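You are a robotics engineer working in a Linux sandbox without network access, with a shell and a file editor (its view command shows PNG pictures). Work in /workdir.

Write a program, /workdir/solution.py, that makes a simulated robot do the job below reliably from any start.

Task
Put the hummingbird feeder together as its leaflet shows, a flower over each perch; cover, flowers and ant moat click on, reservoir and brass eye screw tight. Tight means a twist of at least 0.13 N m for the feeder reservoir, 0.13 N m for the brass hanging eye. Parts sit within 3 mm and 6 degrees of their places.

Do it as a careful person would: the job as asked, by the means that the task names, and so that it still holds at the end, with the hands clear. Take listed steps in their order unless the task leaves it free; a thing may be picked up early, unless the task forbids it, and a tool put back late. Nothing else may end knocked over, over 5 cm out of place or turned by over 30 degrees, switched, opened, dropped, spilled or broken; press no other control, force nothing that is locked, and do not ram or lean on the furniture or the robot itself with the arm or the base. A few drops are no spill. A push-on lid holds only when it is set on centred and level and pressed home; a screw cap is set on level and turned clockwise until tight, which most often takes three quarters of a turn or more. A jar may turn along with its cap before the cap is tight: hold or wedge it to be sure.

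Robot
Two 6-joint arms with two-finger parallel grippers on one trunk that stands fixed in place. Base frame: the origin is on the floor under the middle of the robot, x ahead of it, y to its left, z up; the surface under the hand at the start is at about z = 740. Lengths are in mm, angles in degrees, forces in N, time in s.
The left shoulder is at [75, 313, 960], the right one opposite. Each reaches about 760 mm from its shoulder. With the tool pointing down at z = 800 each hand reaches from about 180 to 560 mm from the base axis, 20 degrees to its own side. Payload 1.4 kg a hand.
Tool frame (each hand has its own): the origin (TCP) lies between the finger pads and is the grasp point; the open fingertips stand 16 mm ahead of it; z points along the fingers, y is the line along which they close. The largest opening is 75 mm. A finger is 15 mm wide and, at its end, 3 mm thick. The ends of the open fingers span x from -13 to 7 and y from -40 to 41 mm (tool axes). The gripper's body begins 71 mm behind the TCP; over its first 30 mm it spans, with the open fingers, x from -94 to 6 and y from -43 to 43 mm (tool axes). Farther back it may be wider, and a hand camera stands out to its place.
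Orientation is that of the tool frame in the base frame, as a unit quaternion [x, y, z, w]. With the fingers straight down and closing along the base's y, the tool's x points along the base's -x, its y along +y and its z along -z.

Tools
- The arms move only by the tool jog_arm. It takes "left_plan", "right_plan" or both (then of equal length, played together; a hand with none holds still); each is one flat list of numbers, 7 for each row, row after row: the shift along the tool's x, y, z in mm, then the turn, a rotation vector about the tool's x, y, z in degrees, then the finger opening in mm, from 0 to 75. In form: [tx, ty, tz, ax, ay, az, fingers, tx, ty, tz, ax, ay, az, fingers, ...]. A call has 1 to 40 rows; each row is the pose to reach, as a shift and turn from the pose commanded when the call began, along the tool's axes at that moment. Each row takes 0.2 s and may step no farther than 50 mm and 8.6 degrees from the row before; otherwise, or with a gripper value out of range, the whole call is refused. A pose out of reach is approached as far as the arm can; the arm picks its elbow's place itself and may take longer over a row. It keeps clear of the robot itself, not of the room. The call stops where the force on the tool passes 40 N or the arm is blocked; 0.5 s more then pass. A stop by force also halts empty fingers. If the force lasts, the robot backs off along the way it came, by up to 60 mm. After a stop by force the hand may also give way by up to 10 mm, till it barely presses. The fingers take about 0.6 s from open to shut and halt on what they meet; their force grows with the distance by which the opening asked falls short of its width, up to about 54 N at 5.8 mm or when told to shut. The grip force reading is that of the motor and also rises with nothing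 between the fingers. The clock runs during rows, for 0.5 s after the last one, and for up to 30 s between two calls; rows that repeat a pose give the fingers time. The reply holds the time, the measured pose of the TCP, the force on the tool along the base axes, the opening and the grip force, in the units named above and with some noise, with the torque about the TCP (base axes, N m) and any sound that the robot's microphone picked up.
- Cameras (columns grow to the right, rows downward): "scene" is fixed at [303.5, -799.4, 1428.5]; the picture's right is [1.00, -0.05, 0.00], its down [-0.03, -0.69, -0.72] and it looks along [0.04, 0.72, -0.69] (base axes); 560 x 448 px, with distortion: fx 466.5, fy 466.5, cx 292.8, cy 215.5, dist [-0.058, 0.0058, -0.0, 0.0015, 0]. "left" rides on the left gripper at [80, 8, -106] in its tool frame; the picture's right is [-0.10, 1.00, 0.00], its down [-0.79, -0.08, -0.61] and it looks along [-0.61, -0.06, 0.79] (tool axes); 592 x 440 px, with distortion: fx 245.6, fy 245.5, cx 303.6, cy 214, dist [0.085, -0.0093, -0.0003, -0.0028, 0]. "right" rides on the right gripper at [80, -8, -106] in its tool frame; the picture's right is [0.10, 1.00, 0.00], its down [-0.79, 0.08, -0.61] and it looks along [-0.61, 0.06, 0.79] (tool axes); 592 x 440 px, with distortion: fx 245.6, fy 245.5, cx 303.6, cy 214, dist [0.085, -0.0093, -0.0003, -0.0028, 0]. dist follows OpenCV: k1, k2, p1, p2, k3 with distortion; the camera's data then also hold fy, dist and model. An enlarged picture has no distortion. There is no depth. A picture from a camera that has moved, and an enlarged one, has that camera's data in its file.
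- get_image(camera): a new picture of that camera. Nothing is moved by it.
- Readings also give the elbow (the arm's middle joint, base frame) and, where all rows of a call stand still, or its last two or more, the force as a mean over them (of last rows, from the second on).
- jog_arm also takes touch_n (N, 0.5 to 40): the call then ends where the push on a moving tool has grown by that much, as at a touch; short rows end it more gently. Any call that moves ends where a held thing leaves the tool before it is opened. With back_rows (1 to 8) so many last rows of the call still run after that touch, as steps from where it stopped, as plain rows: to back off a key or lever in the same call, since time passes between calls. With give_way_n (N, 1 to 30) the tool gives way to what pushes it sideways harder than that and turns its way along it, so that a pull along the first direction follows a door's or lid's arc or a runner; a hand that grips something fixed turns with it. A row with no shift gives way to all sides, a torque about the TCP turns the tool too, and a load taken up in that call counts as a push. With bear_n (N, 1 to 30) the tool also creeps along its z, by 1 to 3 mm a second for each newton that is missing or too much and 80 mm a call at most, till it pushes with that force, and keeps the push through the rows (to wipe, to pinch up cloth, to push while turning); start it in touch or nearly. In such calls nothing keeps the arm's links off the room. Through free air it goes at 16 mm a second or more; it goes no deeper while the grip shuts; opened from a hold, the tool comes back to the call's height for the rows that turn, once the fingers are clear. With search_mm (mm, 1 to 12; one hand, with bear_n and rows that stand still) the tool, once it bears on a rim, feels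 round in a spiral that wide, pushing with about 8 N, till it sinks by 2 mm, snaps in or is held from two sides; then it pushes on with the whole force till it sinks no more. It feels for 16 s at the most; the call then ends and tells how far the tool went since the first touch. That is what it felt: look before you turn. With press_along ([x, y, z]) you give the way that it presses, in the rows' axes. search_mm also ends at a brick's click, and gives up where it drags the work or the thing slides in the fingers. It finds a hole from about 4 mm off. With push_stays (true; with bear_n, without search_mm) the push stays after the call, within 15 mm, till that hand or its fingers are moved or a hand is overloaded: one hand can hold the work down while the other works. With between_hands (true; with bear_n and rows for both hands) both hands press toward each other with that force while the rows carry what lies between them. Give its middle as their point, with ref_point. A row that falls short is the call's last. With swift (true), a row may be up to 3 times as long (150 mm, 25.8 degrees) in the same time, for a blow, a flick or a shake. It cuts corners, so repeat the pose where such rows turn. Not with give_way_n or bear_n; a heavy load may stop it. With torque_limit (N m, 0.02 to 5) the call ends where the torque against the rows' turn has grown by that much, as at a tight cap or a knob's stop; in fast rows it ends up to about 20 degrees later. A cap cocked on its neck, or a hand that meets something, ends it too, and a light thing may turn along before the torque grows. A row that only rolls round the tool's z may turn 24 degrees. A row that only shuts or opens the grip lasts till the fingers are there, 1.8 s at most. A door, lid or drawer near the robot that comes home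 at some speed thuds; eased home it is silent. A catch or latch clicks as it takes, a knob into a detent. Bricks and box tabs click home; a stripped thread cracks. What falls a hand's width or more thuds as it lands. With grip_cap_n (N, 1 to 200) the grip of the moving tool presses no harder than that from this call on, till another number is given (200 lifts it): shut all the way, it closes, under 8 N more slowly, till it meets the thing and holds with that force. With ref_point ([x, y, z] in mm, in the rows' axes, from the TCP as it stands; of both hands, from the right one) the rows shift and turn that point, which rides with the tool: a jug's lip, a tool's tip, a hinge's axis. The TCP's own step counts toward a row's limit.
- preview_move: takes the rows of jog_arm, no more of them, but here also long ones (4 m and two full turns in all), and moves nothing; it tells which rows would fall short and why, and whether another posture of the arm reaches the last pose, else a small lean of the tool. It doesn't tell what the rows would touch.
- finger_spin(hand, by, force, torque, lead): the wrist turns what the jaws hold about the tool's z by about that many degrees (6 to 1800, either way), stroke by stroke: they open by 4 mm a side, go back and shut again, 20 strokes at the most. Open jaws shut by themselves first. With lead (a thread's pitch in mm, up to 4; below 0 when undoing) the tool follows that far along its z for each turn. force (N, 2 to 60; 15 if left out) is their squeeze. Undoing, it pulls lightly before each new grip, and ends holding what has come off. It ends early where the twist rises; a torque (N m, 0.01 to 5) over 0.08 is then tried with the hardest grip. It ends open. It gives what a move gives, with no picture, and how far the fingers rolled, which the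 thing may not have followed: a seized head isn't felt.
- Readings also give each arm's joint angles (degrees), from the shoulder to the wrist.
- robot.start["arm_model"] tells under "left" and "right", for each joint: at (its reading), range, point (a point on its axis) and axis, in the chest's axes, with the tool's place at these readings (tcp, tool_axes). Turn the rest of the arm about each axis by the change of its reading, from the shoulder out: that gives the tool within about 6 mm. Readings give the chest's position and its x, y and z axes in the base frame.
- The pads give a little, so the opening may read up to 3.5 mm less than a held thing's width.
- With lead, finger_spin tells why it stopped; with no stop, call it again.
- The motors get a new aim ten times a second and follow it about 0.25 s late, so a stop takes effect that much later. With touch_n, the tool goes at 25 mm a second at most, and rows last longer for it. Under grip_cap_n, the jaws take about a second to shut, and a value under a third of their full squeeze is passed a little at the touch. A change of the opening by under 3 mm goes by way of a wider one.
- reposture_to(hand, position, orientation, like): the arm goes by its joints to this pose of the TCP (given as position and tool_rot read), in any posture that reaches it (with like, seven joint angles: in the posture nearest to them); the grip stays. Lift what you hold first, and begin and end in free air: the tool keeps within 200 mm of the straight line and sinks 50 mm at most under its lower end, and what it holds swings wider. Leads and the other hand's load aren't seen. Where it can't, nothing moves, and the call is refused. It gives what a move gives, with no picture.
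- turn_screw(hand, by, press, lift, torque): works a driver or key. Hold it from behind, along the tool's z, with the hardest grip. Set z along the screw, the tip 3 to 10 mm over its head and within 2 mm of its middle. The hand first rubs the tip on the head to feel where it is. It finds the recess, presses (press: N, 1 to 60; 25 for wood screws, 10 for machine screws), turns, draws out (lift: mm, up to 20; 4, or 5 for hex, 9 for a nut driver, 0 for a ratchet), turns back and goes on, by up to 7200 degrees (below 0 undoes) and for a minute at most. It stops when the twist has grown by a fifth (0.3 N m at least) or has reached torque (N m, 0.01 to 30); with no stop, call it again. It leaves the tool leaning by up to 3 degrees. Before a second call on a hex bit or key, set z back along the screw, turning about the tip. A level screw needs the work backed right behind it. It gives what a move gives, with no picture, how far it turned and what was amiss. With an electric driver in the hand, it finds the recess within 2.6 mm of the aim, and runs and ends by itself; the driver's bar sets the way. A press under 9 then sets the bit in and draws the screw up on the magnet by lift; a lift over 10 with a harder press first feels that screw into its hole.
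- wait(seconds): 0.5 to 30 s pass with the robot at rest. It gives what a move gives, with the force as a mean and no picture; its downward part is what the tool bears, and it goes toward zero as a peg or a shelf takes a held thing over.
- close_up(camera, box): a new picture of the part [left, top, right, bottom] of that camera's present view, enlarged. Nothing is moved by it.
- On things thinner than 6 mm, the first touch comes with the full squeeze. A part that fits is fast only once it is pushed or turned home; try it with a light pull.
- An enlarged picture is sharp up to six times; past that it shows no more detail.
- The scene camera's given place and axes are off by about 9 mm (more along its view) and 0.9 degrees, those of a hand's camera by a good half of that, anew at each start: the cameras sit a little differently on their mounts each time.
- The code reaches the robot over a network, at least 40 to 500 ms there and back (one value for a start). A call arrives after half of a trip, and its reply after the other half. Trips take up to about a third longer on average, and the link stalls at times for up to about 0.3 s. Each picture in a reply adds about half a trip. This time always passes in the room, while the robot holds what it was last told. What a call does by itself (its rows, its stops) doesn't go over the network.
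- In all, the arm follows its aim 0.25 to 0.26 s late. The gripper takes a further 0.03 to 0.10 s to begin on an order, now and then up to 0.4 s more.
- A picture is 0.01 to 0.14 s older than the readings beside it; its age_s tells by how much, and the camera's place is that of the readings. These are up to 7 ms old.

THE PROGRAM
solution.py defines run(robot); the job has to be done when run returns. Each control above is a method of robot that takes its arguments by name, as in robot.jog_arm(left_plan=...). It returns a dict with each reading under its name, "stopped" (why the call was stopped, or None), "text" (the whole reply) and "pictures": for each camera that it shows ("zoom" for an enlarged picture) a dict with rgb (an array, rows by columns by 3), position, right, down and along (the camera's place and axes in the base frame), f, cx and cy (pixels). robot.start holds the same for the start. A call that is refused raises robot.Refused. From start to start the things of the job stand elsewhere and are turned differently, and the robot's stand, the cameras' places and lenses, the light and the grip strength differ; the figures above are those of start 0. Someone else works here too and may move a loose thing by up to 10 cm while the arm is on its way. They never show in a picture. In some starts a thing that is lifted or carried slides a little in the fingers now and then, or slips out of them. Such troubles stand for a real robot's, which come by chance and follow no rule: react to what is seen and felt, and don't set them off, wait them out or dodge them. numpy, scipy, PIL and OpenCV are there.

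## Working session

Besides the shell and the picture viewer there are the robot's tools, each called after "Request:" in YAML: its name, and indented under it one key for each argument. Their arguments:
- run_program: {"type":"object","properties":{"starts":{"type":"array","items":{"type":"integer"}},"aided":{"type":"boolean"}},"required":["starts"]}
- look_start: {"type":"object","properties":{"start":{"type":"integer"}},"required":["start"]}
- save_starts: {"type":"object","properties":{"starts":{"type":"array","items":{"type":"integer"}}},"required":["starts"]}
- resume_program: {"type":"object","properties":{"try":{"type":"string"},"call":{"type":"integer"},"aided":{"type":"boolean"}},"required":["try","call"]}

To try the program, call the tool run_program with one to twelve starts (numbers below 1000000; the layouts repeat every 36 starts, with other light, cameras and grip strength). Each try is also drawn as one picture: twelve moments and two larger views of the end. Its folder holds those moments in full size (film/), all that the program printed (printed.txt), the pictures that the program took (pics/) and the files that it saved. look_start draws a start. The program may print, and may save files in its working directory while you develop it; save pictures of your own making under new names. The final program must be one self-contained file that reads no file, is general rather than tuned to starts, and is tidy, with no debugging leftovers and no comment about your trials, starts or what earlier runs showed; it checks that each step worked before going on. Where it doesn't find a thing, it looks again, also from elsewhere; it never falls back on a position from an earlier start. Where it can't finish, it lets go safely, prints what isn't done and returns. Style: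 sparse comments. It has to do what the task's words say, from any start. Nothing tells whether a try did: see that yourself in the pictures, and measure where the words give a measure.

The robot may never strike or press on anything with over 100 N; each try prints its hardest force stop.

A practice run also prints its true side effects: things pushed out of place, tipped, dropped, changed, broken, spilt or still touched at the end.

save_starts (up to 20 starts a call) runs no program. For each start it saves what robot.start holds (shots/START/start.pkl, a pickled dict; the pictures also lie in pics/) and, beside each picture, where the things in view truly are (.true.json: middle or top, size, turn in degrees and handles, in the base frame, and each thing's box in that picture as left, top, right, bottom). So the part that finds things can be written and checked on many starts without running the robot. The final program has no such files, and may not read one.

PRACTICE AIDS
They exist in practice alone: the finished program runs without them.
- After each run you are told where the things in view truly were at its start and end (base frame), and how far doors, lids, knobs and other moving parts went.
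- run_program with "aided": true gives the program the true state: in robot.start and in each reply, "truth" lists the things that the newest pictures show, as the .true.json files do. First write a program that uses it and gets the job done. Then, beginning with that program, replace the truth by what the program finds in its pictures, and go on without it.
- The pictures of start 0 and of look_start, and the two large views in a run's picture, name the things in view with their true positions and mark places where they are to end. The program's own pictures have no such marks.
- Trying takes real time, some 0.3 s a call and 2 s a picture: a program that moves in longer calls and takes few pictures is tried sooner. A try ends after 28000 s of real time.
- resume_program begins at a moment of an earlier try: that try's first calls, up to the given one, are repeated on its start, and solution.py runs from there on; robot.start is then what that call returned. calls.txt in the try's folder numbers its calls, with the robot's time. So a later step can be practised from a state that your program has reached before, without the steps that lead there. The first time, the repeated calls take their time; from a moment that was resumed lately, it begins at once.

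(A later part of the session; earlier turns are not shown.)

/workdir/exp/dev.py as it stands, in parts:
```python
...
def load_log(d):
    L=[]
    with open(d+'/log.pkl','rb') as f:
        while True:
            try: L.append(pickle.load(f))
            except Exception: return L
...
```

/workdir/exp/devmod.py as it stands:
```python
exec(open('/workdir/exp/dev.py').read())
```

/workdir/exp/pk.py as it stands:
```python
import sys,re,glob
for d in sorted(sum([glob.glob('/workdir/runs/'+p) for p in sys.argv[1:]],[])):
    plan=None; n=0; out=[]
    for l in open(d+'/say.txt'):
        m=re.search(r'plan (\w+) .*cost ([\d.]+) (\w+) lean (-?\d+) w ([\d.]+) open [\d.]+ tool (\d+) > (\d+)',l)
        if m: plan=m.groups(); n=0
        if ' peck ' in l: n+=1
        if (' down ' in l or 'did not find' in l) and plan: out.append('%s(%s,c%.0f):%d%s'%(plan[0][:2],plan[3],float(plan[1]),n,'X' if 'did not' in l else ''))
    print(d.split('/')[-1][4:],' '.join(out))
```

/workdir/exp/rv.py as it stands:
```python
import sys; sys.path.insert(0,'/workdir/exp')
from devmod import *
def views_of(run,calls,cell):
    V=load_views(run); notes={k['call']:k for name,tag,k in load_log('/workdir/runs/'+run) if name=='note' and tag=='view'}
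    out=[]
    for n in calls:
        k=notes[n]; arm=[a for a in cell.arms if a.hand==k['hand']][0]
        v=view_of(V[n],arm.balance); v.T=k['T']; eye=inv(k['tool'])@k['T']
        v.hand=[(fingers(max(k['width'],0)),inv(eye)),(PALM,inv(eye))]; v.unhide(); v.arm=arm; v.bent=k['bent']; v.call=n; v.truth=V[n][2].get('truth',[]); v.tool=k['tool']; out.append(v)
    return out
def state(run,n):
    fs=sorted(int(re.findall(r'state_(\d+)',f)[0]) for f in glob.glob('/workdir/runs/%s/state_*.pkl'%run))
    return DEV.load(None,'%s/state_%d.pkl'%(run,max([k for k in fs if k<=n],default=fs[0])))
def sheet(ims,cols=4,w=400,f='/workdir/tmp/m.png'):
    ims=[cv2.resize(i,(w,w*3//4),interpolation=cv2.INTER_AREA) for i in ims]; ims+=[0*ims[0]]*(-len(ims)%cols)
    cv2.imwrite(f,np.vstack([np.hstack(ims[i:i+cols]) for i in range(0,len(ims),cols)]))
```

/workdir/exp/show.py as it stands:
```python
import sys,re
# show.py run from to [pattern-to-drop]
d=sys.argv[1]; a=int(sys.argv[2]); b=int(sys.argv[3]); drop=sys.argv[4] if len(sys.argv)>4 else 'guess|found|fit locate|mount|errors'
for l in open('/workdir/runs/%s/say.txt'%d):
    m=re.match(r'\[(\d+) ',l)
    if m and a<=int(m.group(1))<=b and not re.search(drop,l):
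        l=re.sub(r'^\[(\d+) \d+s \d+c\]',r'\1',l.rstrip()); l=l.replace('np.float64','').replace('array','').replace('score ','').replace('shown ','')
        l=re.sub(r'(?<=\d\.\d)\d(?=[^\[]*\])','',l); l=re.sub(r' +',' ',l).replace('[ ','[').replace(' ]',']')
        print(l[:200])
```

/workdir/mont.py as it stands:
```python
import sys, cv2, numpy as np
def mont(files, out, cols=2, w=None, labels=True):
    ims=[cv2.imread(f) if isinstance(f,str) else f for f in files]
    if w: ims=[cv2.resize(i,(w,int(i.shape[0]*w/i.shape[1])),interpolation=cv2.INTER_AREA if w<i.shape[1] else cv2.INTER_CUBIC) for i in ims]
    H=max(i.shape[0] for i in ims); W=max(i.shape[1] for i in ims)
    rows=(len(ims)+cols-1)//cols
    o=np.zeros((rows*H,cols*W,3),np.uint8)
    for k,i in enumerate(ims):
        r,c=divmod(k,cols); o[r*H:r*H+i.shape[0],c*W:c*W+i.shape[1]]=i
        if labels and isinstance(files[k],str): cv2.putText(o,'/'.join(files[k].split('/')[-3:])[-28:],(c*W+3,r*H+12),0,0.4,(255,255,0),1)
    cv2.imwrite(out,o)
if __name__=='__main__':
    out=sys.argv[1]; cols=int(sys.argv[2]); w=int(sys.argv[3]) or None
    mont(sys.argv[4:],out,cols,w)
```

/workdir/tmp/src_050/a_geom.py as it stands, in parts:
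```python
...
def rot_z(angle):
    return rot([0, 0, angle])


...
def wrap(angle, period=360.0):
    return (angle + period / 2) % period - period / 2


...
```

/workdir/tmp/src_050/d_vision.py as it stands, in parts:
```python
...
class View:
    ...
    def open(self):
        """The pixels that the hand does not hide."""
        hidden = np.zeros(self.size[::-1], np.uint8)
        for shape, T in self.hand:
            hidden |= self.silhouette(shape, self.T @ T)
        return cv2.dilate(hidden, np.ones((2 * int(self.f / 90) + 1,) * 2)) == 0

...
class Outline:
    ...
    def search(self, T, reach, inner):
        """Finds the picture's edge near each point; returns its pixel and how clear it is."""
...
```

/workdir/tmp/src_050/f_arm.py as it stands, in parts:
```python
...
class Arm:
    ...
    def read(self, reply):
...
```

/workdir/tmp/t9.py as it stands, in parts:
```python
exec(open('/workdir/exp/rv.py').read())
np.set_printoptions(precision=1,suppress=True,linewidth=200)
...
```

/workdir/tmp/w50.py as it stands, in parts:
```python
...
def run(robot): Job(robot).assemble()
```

```bash
cd /workdir; python3 exp/show.py 050_start127 747 880 'guess|found|mount|errors|route|fit (track|locate|cover)' | cut -c1-170 | head -30; python3 exp/show.py 050_start127 241 350 'guess|found|mount|errors|route|fit ' | cut -c1-150 | sed -n 4,9p; python3 exp/pk.py '050_*' | tail -12; grep -h "base stays" runs/050_start127/say.txt | cut -c1-50 | tr '\n' ' '
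```

```text
747 plan perch [291. -213. 747.] tilt 23 cost 9.4 right lean -10 w 14 open 36 tool 13 > 10 d 15
751 fit perch 0.98 1.00 [0.0 1.4 0.5 -0.0 0.4 -0.1]
754 fit perch 0.97 1.00 [0.1 -2.1 0.7 -0.0 -0. -0.3]
757 at grasp [0.9 -0.5 0.1 -0.7 -0.4 -0.1]
759 gripped 13.0 of 14.0
761 fit held perch 0.90 0.67 [0.5 0.0 -0.0 0.0 0.1 -0.5]
765 fit held perch 0.94 0.67 [-0.2 0.0 0.1 -0.0 -0.0 0.2]
766 fit base 0.94 0.50 [-1.0 1.8 -0.6 0.4 -0.0 -0.1]
769 fit base 0.95 0.55 [-0.9 0.4 0.0 0.2 0.0 0.0]
775 peck perch [0. 0.] rise -0.0 [0.4 1.0 2.4] [-0.1 -0.0 0.4] [-0.0 0.1 0.1] F [-0.9 -1.6 4.]
785 peck perch [0.7 0.] rise -0.3 [0.9 0.6 1.6] [0.5 -0.0 0.3] [0.5 -0.1 0.1] F [-0.3 -2.2 3.7]
789 fit held perch 0.94 0.61 [-0.2 -0.0 0.4 -0.3 -0.6 0.1]
797 peck perch [1.2 -0.2] rise -0.2 [2.2 1.5 4.4] [1.3 -0.3 0.2] [1. -0.4 0.1] F [-1.7 -2.7 2.7]
807 peck perch [-0.2 0.5] rise -0.1 [1.0 2.6 5.0] [-0.0 0.4 0.3] [-0.1 0.4 0.2] F [0.1 -2.1 2.6]
816 peck perch [0.2 -1.] rise -0.1 [0.9 0.6 3.8] [0.0 -0.8 0.4] [-0.2 -1.0 0.0] F [-1.6 -3.4 3.1]
820 fit held perch 0.91 0.61 [-0.1 -0.0 0.3 -0.3 -0.6 0.4]
827 peck perch [1.2 0.5] rise 0.1 [2.2 2.6 4.5] [1.6 1.5 0.5] [1.6 1.4 0.4] F [-0.7 -1.5 4.1]
837 peck perch [1.5 -0.5] rise 0.1 [2.7 1.6 4.4] [1.8 -0.2 0.4] [1.7 -0.3 0.3] F [-0.9 -1.8 3.7]
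846 peck perch [0.5 1.] rise 0.4 [1.1 2.5 3.7] [0.4 1.0 0.8] [0.2 1.0 0.6] F [-2.4 -2.4 4.4]
850 fit held perch 0.88 0.62 [-0.0 0.0 0.2 -0.6 -0.5 0.4]
856 peck perch [1. -1.5] rise 0.6 [2.3 1.0 6.2] [1.0 -1.1 0.8] [1.1 -1.1 0.7] F [-1.5 -0.2 3.6]
865 peck perch [-3.2 0.7] rise 0.9 [-2.6 1.4 1.9] [-2.8 0.9 1.1] [-2.9 0.7 0.9] F [-1.3 -3.1 5.5]
876 peck perch [-0.2 -1.2] rise -0.5 [0.5 0.6 3.5] [-0.4 -1.0 -0.0] [-0.3 -0.9 -0.4] F [-0.3 -0.3 7.2]
879 TROUBLE the perch did not find its hole enter:128 < fit_part:170 < step:386 < assemble:425
256 hold 0.40, other 0.80 [-2.8 0.1 -3.4 0.6 0.0 -0.2]
268 peck perch [0. 0.] rise -0.0 [2.2 -1.4 4.9] [-0.2 0.1 -0.3] [-0.1 0.0 -0.7] F [-1. 0. 6.4]
277 peck perch [0. -0.5] rise 0.3 [1.8 -1.6 3.7] [0.3 -0.7 0.1] [0.4 -0.7 0.0] F [-1.3 1. 5.1]
284 peck perch [0.5 0.7] rise 0.0 [1.8 0.0 2.3] [0.8 0.7 -0.1] [1.0 0.5 -0.5] F [0.4 0.3 8.2]
291 peck perch [-0.5 -0.5] rise 0.2 [0.3 -0.7 1.6] [0.1 -0.6 0.1] [0. -0.5 -0.2] F [-1.3 1.5 5.1]
300 peck perch [-0.5 0.5] rise 0.1 [1.5 -0.6 3.5] [-0.1 0.4 -0.0] [0.0 0.3 -0.6] F [-0.4 -0.1 8.8]
start109 ba(0,c0):0 co(0,c1):1 pe(0,c2):5 pe(-40,c25):0 pe(-10,c2):3 pe(-20,c7):3 pe(-20,c7):4 pe(-20,c7):5 pe(-10,c5):1 fl(-10,c2):1 fl(0,c1):1 fl(-30,c16):0 fl(0,c1):2 fl(-10,c2):1 ba(-20,c6):0 re(-50,c21):0 re(0,c0):1 mo(10,c2):5 ey(-10,c2):1
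start110 ba(0,c0):0 co(0,c1):1 pe(-20,c9):4 pe(-40,c13):0 pe(-10,c2):11X pe(-10,c2):11 pe(0,c3):9 pe(0,c4):1 pe(30,c14):0 pe(0,c4):1 fl(10,c2):2 fl(-10,c3):1 fl(-10,c2):2 fl(-10,c2):1 re(-10,c1):1 mo(-20,c3):3 ey(-20,c3):2
start111 co(0,c1):1 pe(0,c3):2 ba(0,c1):0 pe(0,c4):1 pe(0,c37):0 pe(-70,c28):0 pe(-10,c3):1 pe(-20,c10):3 fl(10,c2):1 fl(-60,c16):0 fl(20,c6):1 fl(-10,c3):1 fl(0,c2):1 re(0,c0):1 mo(-10,c1):1 ey(-10,c1):1
start112 pe(20,c0):0 ba(0,c0):0 co(0,c1):1 pe(0,c2):1 pe(0,c4):2 pe(-20,c12):1 pe(-10,c16):0 pe(-10,c2):1 fl(20,c7):2 fl(0,c1):1 fl(0,c1):1 fl(-30,c10):1 ba(-10,c1):0
start115 co(-20,c3):2 ba(-20,c3):0 pe(-10,c3):1 pe(0,c5):2 pe(20,c12):0 pe(-10,c3):1 pe(0,c12):11X pe(0,c12):11 pe(-20,c12):1 fl(0,c2):1 fl(0,c2):1 fl(0,c7):1 fl(-80,c21):0 fl(20,c6):4 re(0,c0):1 mo(0,c1):3 ey(-10,c1):1
start117 co(-20,c7):1 pe(0,c4):1 ba(0,c4):0 pe(-30,c13):0 pe(-10,c3):11X pe(-10,c3):11 pe(20,c13):0 pe(-10,c4):7 pe(-10,c39):0 pe(90,c39):0 pe(-60,c29):0 pe(0,c5):1 pe(0,c5):3 fl(-10,c2):1 fl(0,c1):1 fl(0,c1):1 fl(-20,c4):1 ba(-10,c2):0 re(0,c0):0 re(0,c0):1 mo(-30,c13):1 ey(-10,c2):1
start118 co(0,c1):1 ba(0,c0):0 pe(0,c4):1 pe(40,c12):0 pe(0,c2):1 pe(-10,c4):3 pe(-20,c36):0 pe(-60,c26):0 pe(-10,c2):5 fl(-20,c4):1 fl(0,c2):1 fl(0,c1):1 fl(0,c1):2 re(0,c0):0 re(60,c21):0 re(0,c0):1 mo(-20,c3):1 ey(-20,c3):1
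start126 co(0,c1):1 pe(-10,c3):2 pe(0,c4):1 pe(-10,c8):1 pe(20,c15):0 pe(-10,c6):1 fl(20,c6):1 fl(10,c3):1 fl(30,c15):0 fl(-20,c5):3 re(0,c0):1 mo(-10,c1):0 mo(-10,c1):1 ey(-10,c2):2
start127 ba(0,c0):0 co(0,c0):1 pe(0,c3):1 pe(-10,c9):11X pe(-10,c9):11 pe(-20,c6):1 pe(-10,c3):11X pe(-10,c3):11 pe(-10,c9):2 pe(0,c23):0 pe(-10,c9):11X pe(-10,c9):11 pe(-10,c17):11X pe(-10,c17):11 pe(-10,c23):11X pe(-10,c23):11 pe(-30,c31):7 pe(-10,c32):11X pe(-10,c32):11 pe(0,c6):3 fl(0,c1):1 fl(0,c1):1 fl(-30,c16):1 fl(-30,c10):1 re(0,c0):1 mo(10,c2):1 ey(-10,c2):1
start58 co(0,c0):1 pe(170,c50):0 pe(30,c44):0 pe(-70,c28):0 pe(-10,c2):4 pe(-10,c8):1 pe(-60,c21):0 pe(0,c4):1 pe(-20,c12):0 pe(-10,c3):1 fl(0,c1):1 fl(0,c3):1 fl(-20,c4):1 fl(0,c11):0 fl(0,c1):1 re(0,c1):1 mo(-10,c1):1 ey(-30,c12):1
start72 co(0,c1):0 co(0,c1):4 pe(0,c4):2 ba(-20,c3):0 pe(-10,c3):4 pe(-20,c38):0 pe(-60,c27):0 pe(0,c3):4 pe(0,c6):1 fl(0,c1):2 fl(-20,c4):2 fl(0,c1):1 fl(-20,c4):1 ba(-20,c3):0 ga(0,c2):0 ga(0,c2):0 re(-30,c10):1 mo(-10,c1):1 ey(-50,c25):0 ey(-10,c2):1
start85 co(0,c2):1 pe(-30,c13):0 pe(0,c4):1 re(0,c0):0 ba(10,c2):0 pe(-60,c19):0 pe(0,c4):1 pe(160,c52):0 pe(170,c50):0 pe(-170,c49):0 pe(30,c48):0 pe(10,c37):0 pe(-70,c28):0 pe(-10,c3):2 pe(-70,c24):0 pe(0,c5):1 fl(-10,c2):4 fl(-40,c24):0 fl(10,c3):1 fl(0,c3):1 fl(-20,c6):1 re(0,c0):1 mo(10,c2):1 ey(-30,c22):0 ey(-10,c2):1
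```

```bash
cd /workdir; cat > tmp/t8.py <<'E'
exec(open('/workdir/exp/rv.py').read())
np.set_printoptions(precision=1,suppress=True,linewidth=200)
import sys
def rep(run):
    L=[(name,k,r) for name,k,r in load_log('/workdir/runs/'+run) if name!='note']
    groups=[[]]
    for l in open('/workdir/runs/%s/say.txt'%run):
        if 'plan ' in l: groups.append([]); plan=re.search(r'(left|right) lean \S+',l).group(0)+' d'+l.split(' d ')[-1].strip()
        if 'peck perch' in l: groups[-1].append((int(re.match(r'\[(\d+)',l).group(1)),[np.array(x.split(),float) for x in re.findall(r'\[([-\d. ]+)\]',l)],plan))
    for g in groups:
        if len(g)<5: continue
        E=[]
        for (n,vs,plan) in g:
            tr=L[n-1][2].get('truth',[]); b=[t for t in tr if 'base' in t['name']]; ps=[t for t in tr if t['name']=='perch' and t['centre'][2]>763]
            if not b or not ps: continue
            b,p=b[0],ps[0]; yaw=wrap(p['yaw']-b['yaw'],90); a=p['yaw']-yaw
            stem=np.array(p['centre'])-rot_z(p['yaw'])@(15.55,0,0); hole=np.array(b['centre'])+rot_z(a)@(69,0,0)
            E.append(np.r_[(rot_z(-a)@(stem-hole))[:2],(rot_z(-a)@vs[-2])[:2],yaw,p.get('tilt',0) or 0,p['centre'][2]])
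        print(run[-8:],g[0][0],len(g),g[0][2],len(E),'true,believed,yaw,tilt,z',np.mean(E,0) if E else '')
for r in ('050_start127','050_start110','050_start115','050_start117','050_start109','050_start118'): rep(r)
E
python3 tmp/t8.py; cd runs/050_start127/dbg; python3 /workdir/mont.py /workdir/tmp/m.png 3 530 789_* 790_* $(ls | grep -E '^(28[0-9])_held' | head -1) $(ls | grep -E '^5[0-4][0-9]_held' | head -1) $(ls ../../050_start110/dbg/*held_perch* | sed -n 10p) $(ls ../../050_start117/dbg/*held_perch* | sed -n 9p)
```

```text
start127 268 11 left lean -10 d12 11 true,believed,yaw,tilt,z [ -2.3  -0.8  -0.5  -0.1   0.1   0.9 770. ]
start127 491 11 right lean -10 d15 11 true,believed,yaw,tilt,z [ -2.   -3.1  -0.3   0.    1.    0.7 770. ]
start127 775 11 right lean -10 d15 11 true,believed,yaw,tilt,z [ -1.1  -3.4  -0.2  -0.   -0.2   0.9 770. ]
start127 965 11 right lean -10 d15 11 true,believed,yaw,tilt,z [ -1.8  -3.   -0.4  -0.2   1.4   0.8 770. ]
start127 1160 11 right lean -10 d15 11 true,believed,yaw,tilt,z [ -1.2  -3.2  -0.3  -0.3  -0.3   0.1 770.4]
start127 1358 7 right lean -30 d15 7 true,believed,yaw,tilt,z [ -2.4   8.3  -0.3   1.4   6.1   1.7 769.9]
start127 1525 11 right lean -10 d12 11 true,believed,yaw,tilt,z [ -1.1  -2.7  -0.1   0.    1.    0.8 770. ]
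start110 297 11 right lean -10 d15 11 true,believed,yaw,tilt,z [ -1.    2.   -0.7  -0.3   0.2   1.2 769.9]
start110 476 9 right lean 0 d12 9 true,believed,yaw,tilt,z [ -0.4   2.4  -0.3  -0.2   0.8   1.2 769.3]
start115 366 11 right lean 0 d15 11 true,believed,yaw,tilt,z [ -1.9  -2.2  -0.7  -0.2  -1.    1.  770. ]
start117 251 11 right lean -10 d15 11 true,believed,yaw,tilt,z [ -1.1  -2.6  -0.5  -0.1   0.9   0.3 769.9]
start117 473 7 right lean -10 d12 7 true,believed,yaw,tilt,z [ -1.6   0.4  -0.4  -0.4  -0.4   0.4 769.3]
start109 179 5 right lean 0 d15 5 true,believed,yaw,tilt,z [ -0.5  -1.8   0.1   0.1   0.    0.2 768.6]
start109 352 5 right lean -20 d15 4 true,believed,yaw,tilt,z [  0.6  -0.6   1.2  -0.1  -0.5   0.5 768.2]
start118 437 5 right lean -10 d15 5 true,believed,yaw,tilt,z [  1.2   0.4   0.4   0.1   0.2   0.4 768.8]
```

View /workdir/tmp/m.png

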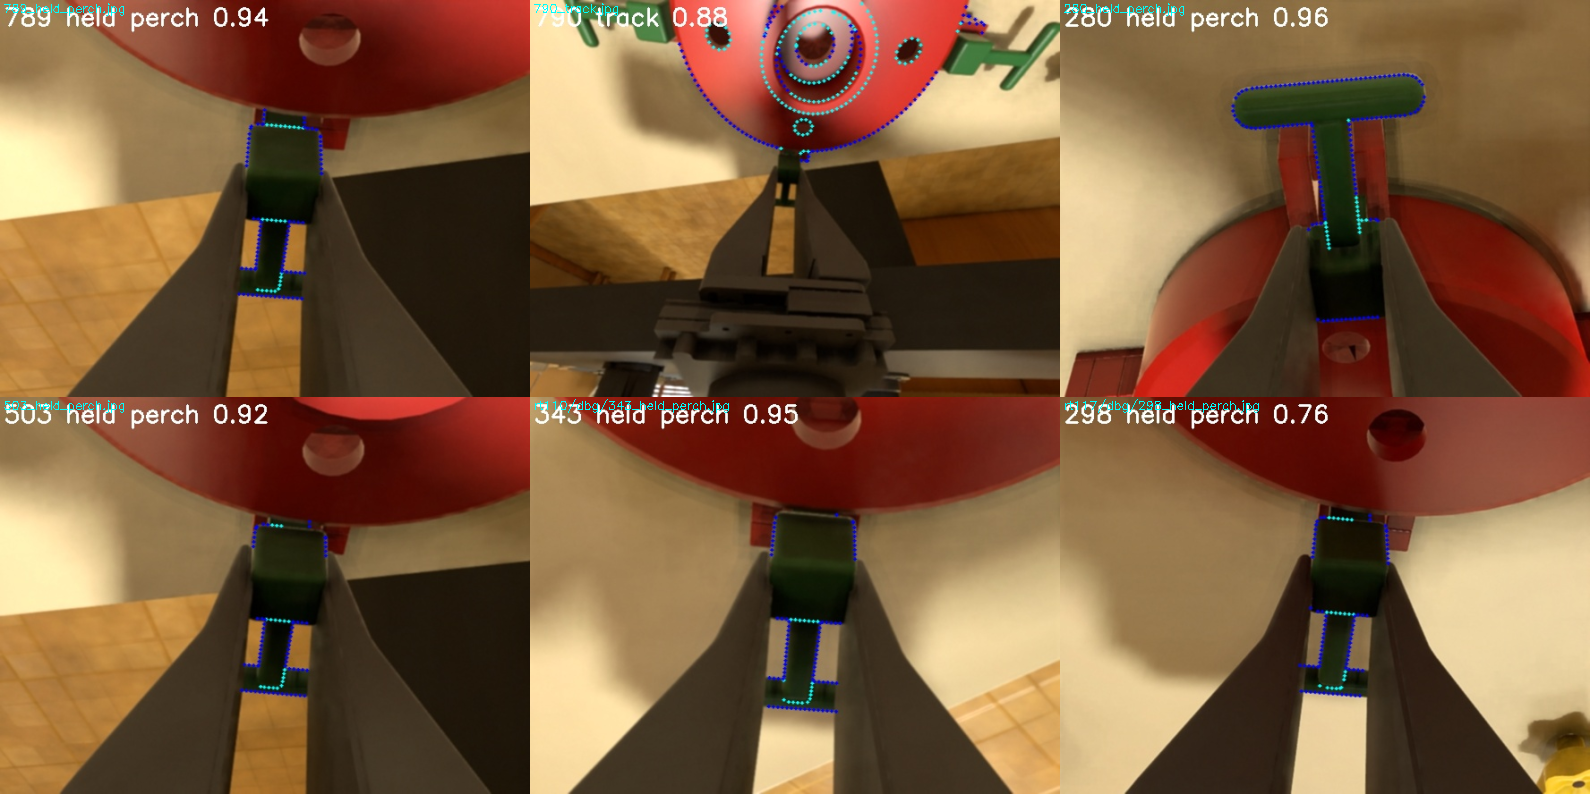

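```bash
cd /workdir; cat > tmp/t8.py <<'E'
exec(open('/workdir/exp/rv.py').read())
for d in sorted(glob.glob('/workdir/runs/049_*')+glob.glob('/workdir/runs/050_*')):
    L=[(name,k,r) for name,k,r in load_log(d) if name!='note']
    S=open(d+'/say.txt').read()
    m=re.search(r'\[(\d+)[^\]]*\] *cover turn (\S+)',S); n0=int(m.group(1)); f=re.search(r'\[(\d+)[^\]]*\] *===== flower',S); n1=int(f.group(1)) if f else len(L)
    sc=re.findall(r'fit base score (\S+) shown (\S+)',S[:m.start()])[-1]
    seq=[]
    for n in range(n0-2,n1):
        tr=L[n][2].get('truth',[]) if L[n][2].get('pictures') else []
        b=[t for t in tr if 'base' in t['name']]; c=[t for t in tr if 'cover' in t['name']]
        if b and c: seq.append(wrap(c[0]['yaw']-b[0]['yaw'],90))
    print(d[-11:],'believed',m.group(2),sc,'true',[round(float(np.mean(x)),1) for x in np.array_split(seq,5)],'first',seq[:1],'misses',S.count('perch did not find'),'pecks',S.count('peck perch'))
E
python3 tmp/t8.py; cd runs; python3 /workdir/mont.py /workdir/tmp/m.png 3 530 $(for r in 127 110 115 117; do ls 050_start$r/dbg/*holes* | head -1; done) $(ls 050_start127/dbg/76[69]_base*)
```

```text
049_start26 believed 1.7 ('0.97', '1.00') true [2.0, 2.0, 2.0, 2.0, 2.0] first [2.0] misses 0 pecks 8
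049_start29 believed 2.1 ('0.97', '0.99') true [2.0, 2.0, 2.0, 2.0, 2.0] first [2.0] misses 1 pecks 24
049_start31 believed 0.6 ('0.97', '0.98') true [0.0, 0.7, 0.0, 0.1, 1.0] first [0.0] misses 0 pecks 6
049_start57 believed 1.8 ('0.99', '1.00') true [2.0, 2.0, 2.0, 2.0, 2.0] first [2.0] misses 0 pecks 15
049_start58 believed 1.7 ('0.97', '0.98') true [1.9, 1.0, 1.7, 1.9, 2.0] first [2.0] misses 4 pecks 56
049_start66 believed 1.8 ('0.98', '0.98') true [2.0, 1.9, 2.0, 1.5, 1.0] first [2.0] misses 0 pecks 4
049_start72 believed 1.8 ('0.98', '0.97') true [1.2, 1.0, 1.0, 1.0, 1.0] first [2.0] misses 0 pecks 4
049_start85 believed 1.4 ('0.98', '0.97') true [1.0, 1.0, 1.0, 1.0, 1.0] first [1.0] misses 1 pecks 26
049_start86 believed 1.3 ('0.99', '0.97') true [1.1, 1.3, 1.4, 1.0, 1.0] first [1.0] misses 1 pecks 25
049_start87 believed 1.0 ('0.98', '0.98') true [1.0, 1.0, 1.0, 1.0, 1.0] first [1.0] misses 0 pecks 7
049_start89 believed 1.3 ('0.97', '1.00') true [1.0, 1.0, 1.0, 1.0, 1.2] first [1.0] misses 0 pecks 4
049_start90 believed 1.1 ('0.99', '1.00') true [1.0, 1.0, 1.0, 1.0, 1.0] first [1.0] misses 0 pecks 11
50_start109 believed 2.0 ('0.96', '0.99') true [1.7, 2.0, 2.0, 2.0, 2.0] first [2.0] misses 0 pecks 14
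50_start110 believed 1.4 ('0.95', '1.00') true [1.0, 1.0, 1.0, 1.0, 1.1] first [1.0] misses 1 pecks 26
50_start111 believed 1.8 ('0.96', '0.99') true [2.0, 1.9, 2.0, 2.0, 2.0] first [2.0] misses 0 pecks 7
50_start112 believed 2.1 ('0.94', '0.99') true [1.2, 2.0, 2.0, 2.0, 2.0] first [1.0] misses 0 pecks 5
50_start115 believed 2.2 ('0.81', '1.00') true [2.7, 2.5, 2.0, 2.2, 2.0] first [2.0] misses 1 pecks 16
50_start117 believed 1.4 ('0.78', '0.98') true [1.6, 1.0, 1.0, 1.0, 1.0] first [2.0] misses 1 pecks 23
50_start118 believed 1.2 ('0.98', '1.00') true [1.1, 1.9, 1.0, 1.0, 1.0] first [1.0] misses 0 pecks 10
50_start126 believed 1.0 ('0.98', '1.00') true [1.0, 1.0, 1.0, 1.0, 1.0] first [1.0] misses 0 pecks 5
50_start127 believed 1.6 ('0.97', '0.99') true [1.3, 1.4, 1.7, 1.9, 1.9] first [2.0] misses 6 pecks 80
050_start58 believed 1.9 ('0.97', '0.98') true [2.0, 2.0, 2.0, 2.0, 2.0] first [2.0] misses 0 pecks 7
050_start72 believed 1.1 ('0.99', '0.97') true [1.0, 1.0, 1.0, 1.0, 1.0] first [1.0] misses 0 pecks 11
050_start85 believed 1.8 ('0.95', '0.97') true [2.0, 2.0, 2.0, 2.0, 2.0] first [2.0] misses 0 pecks 5
```

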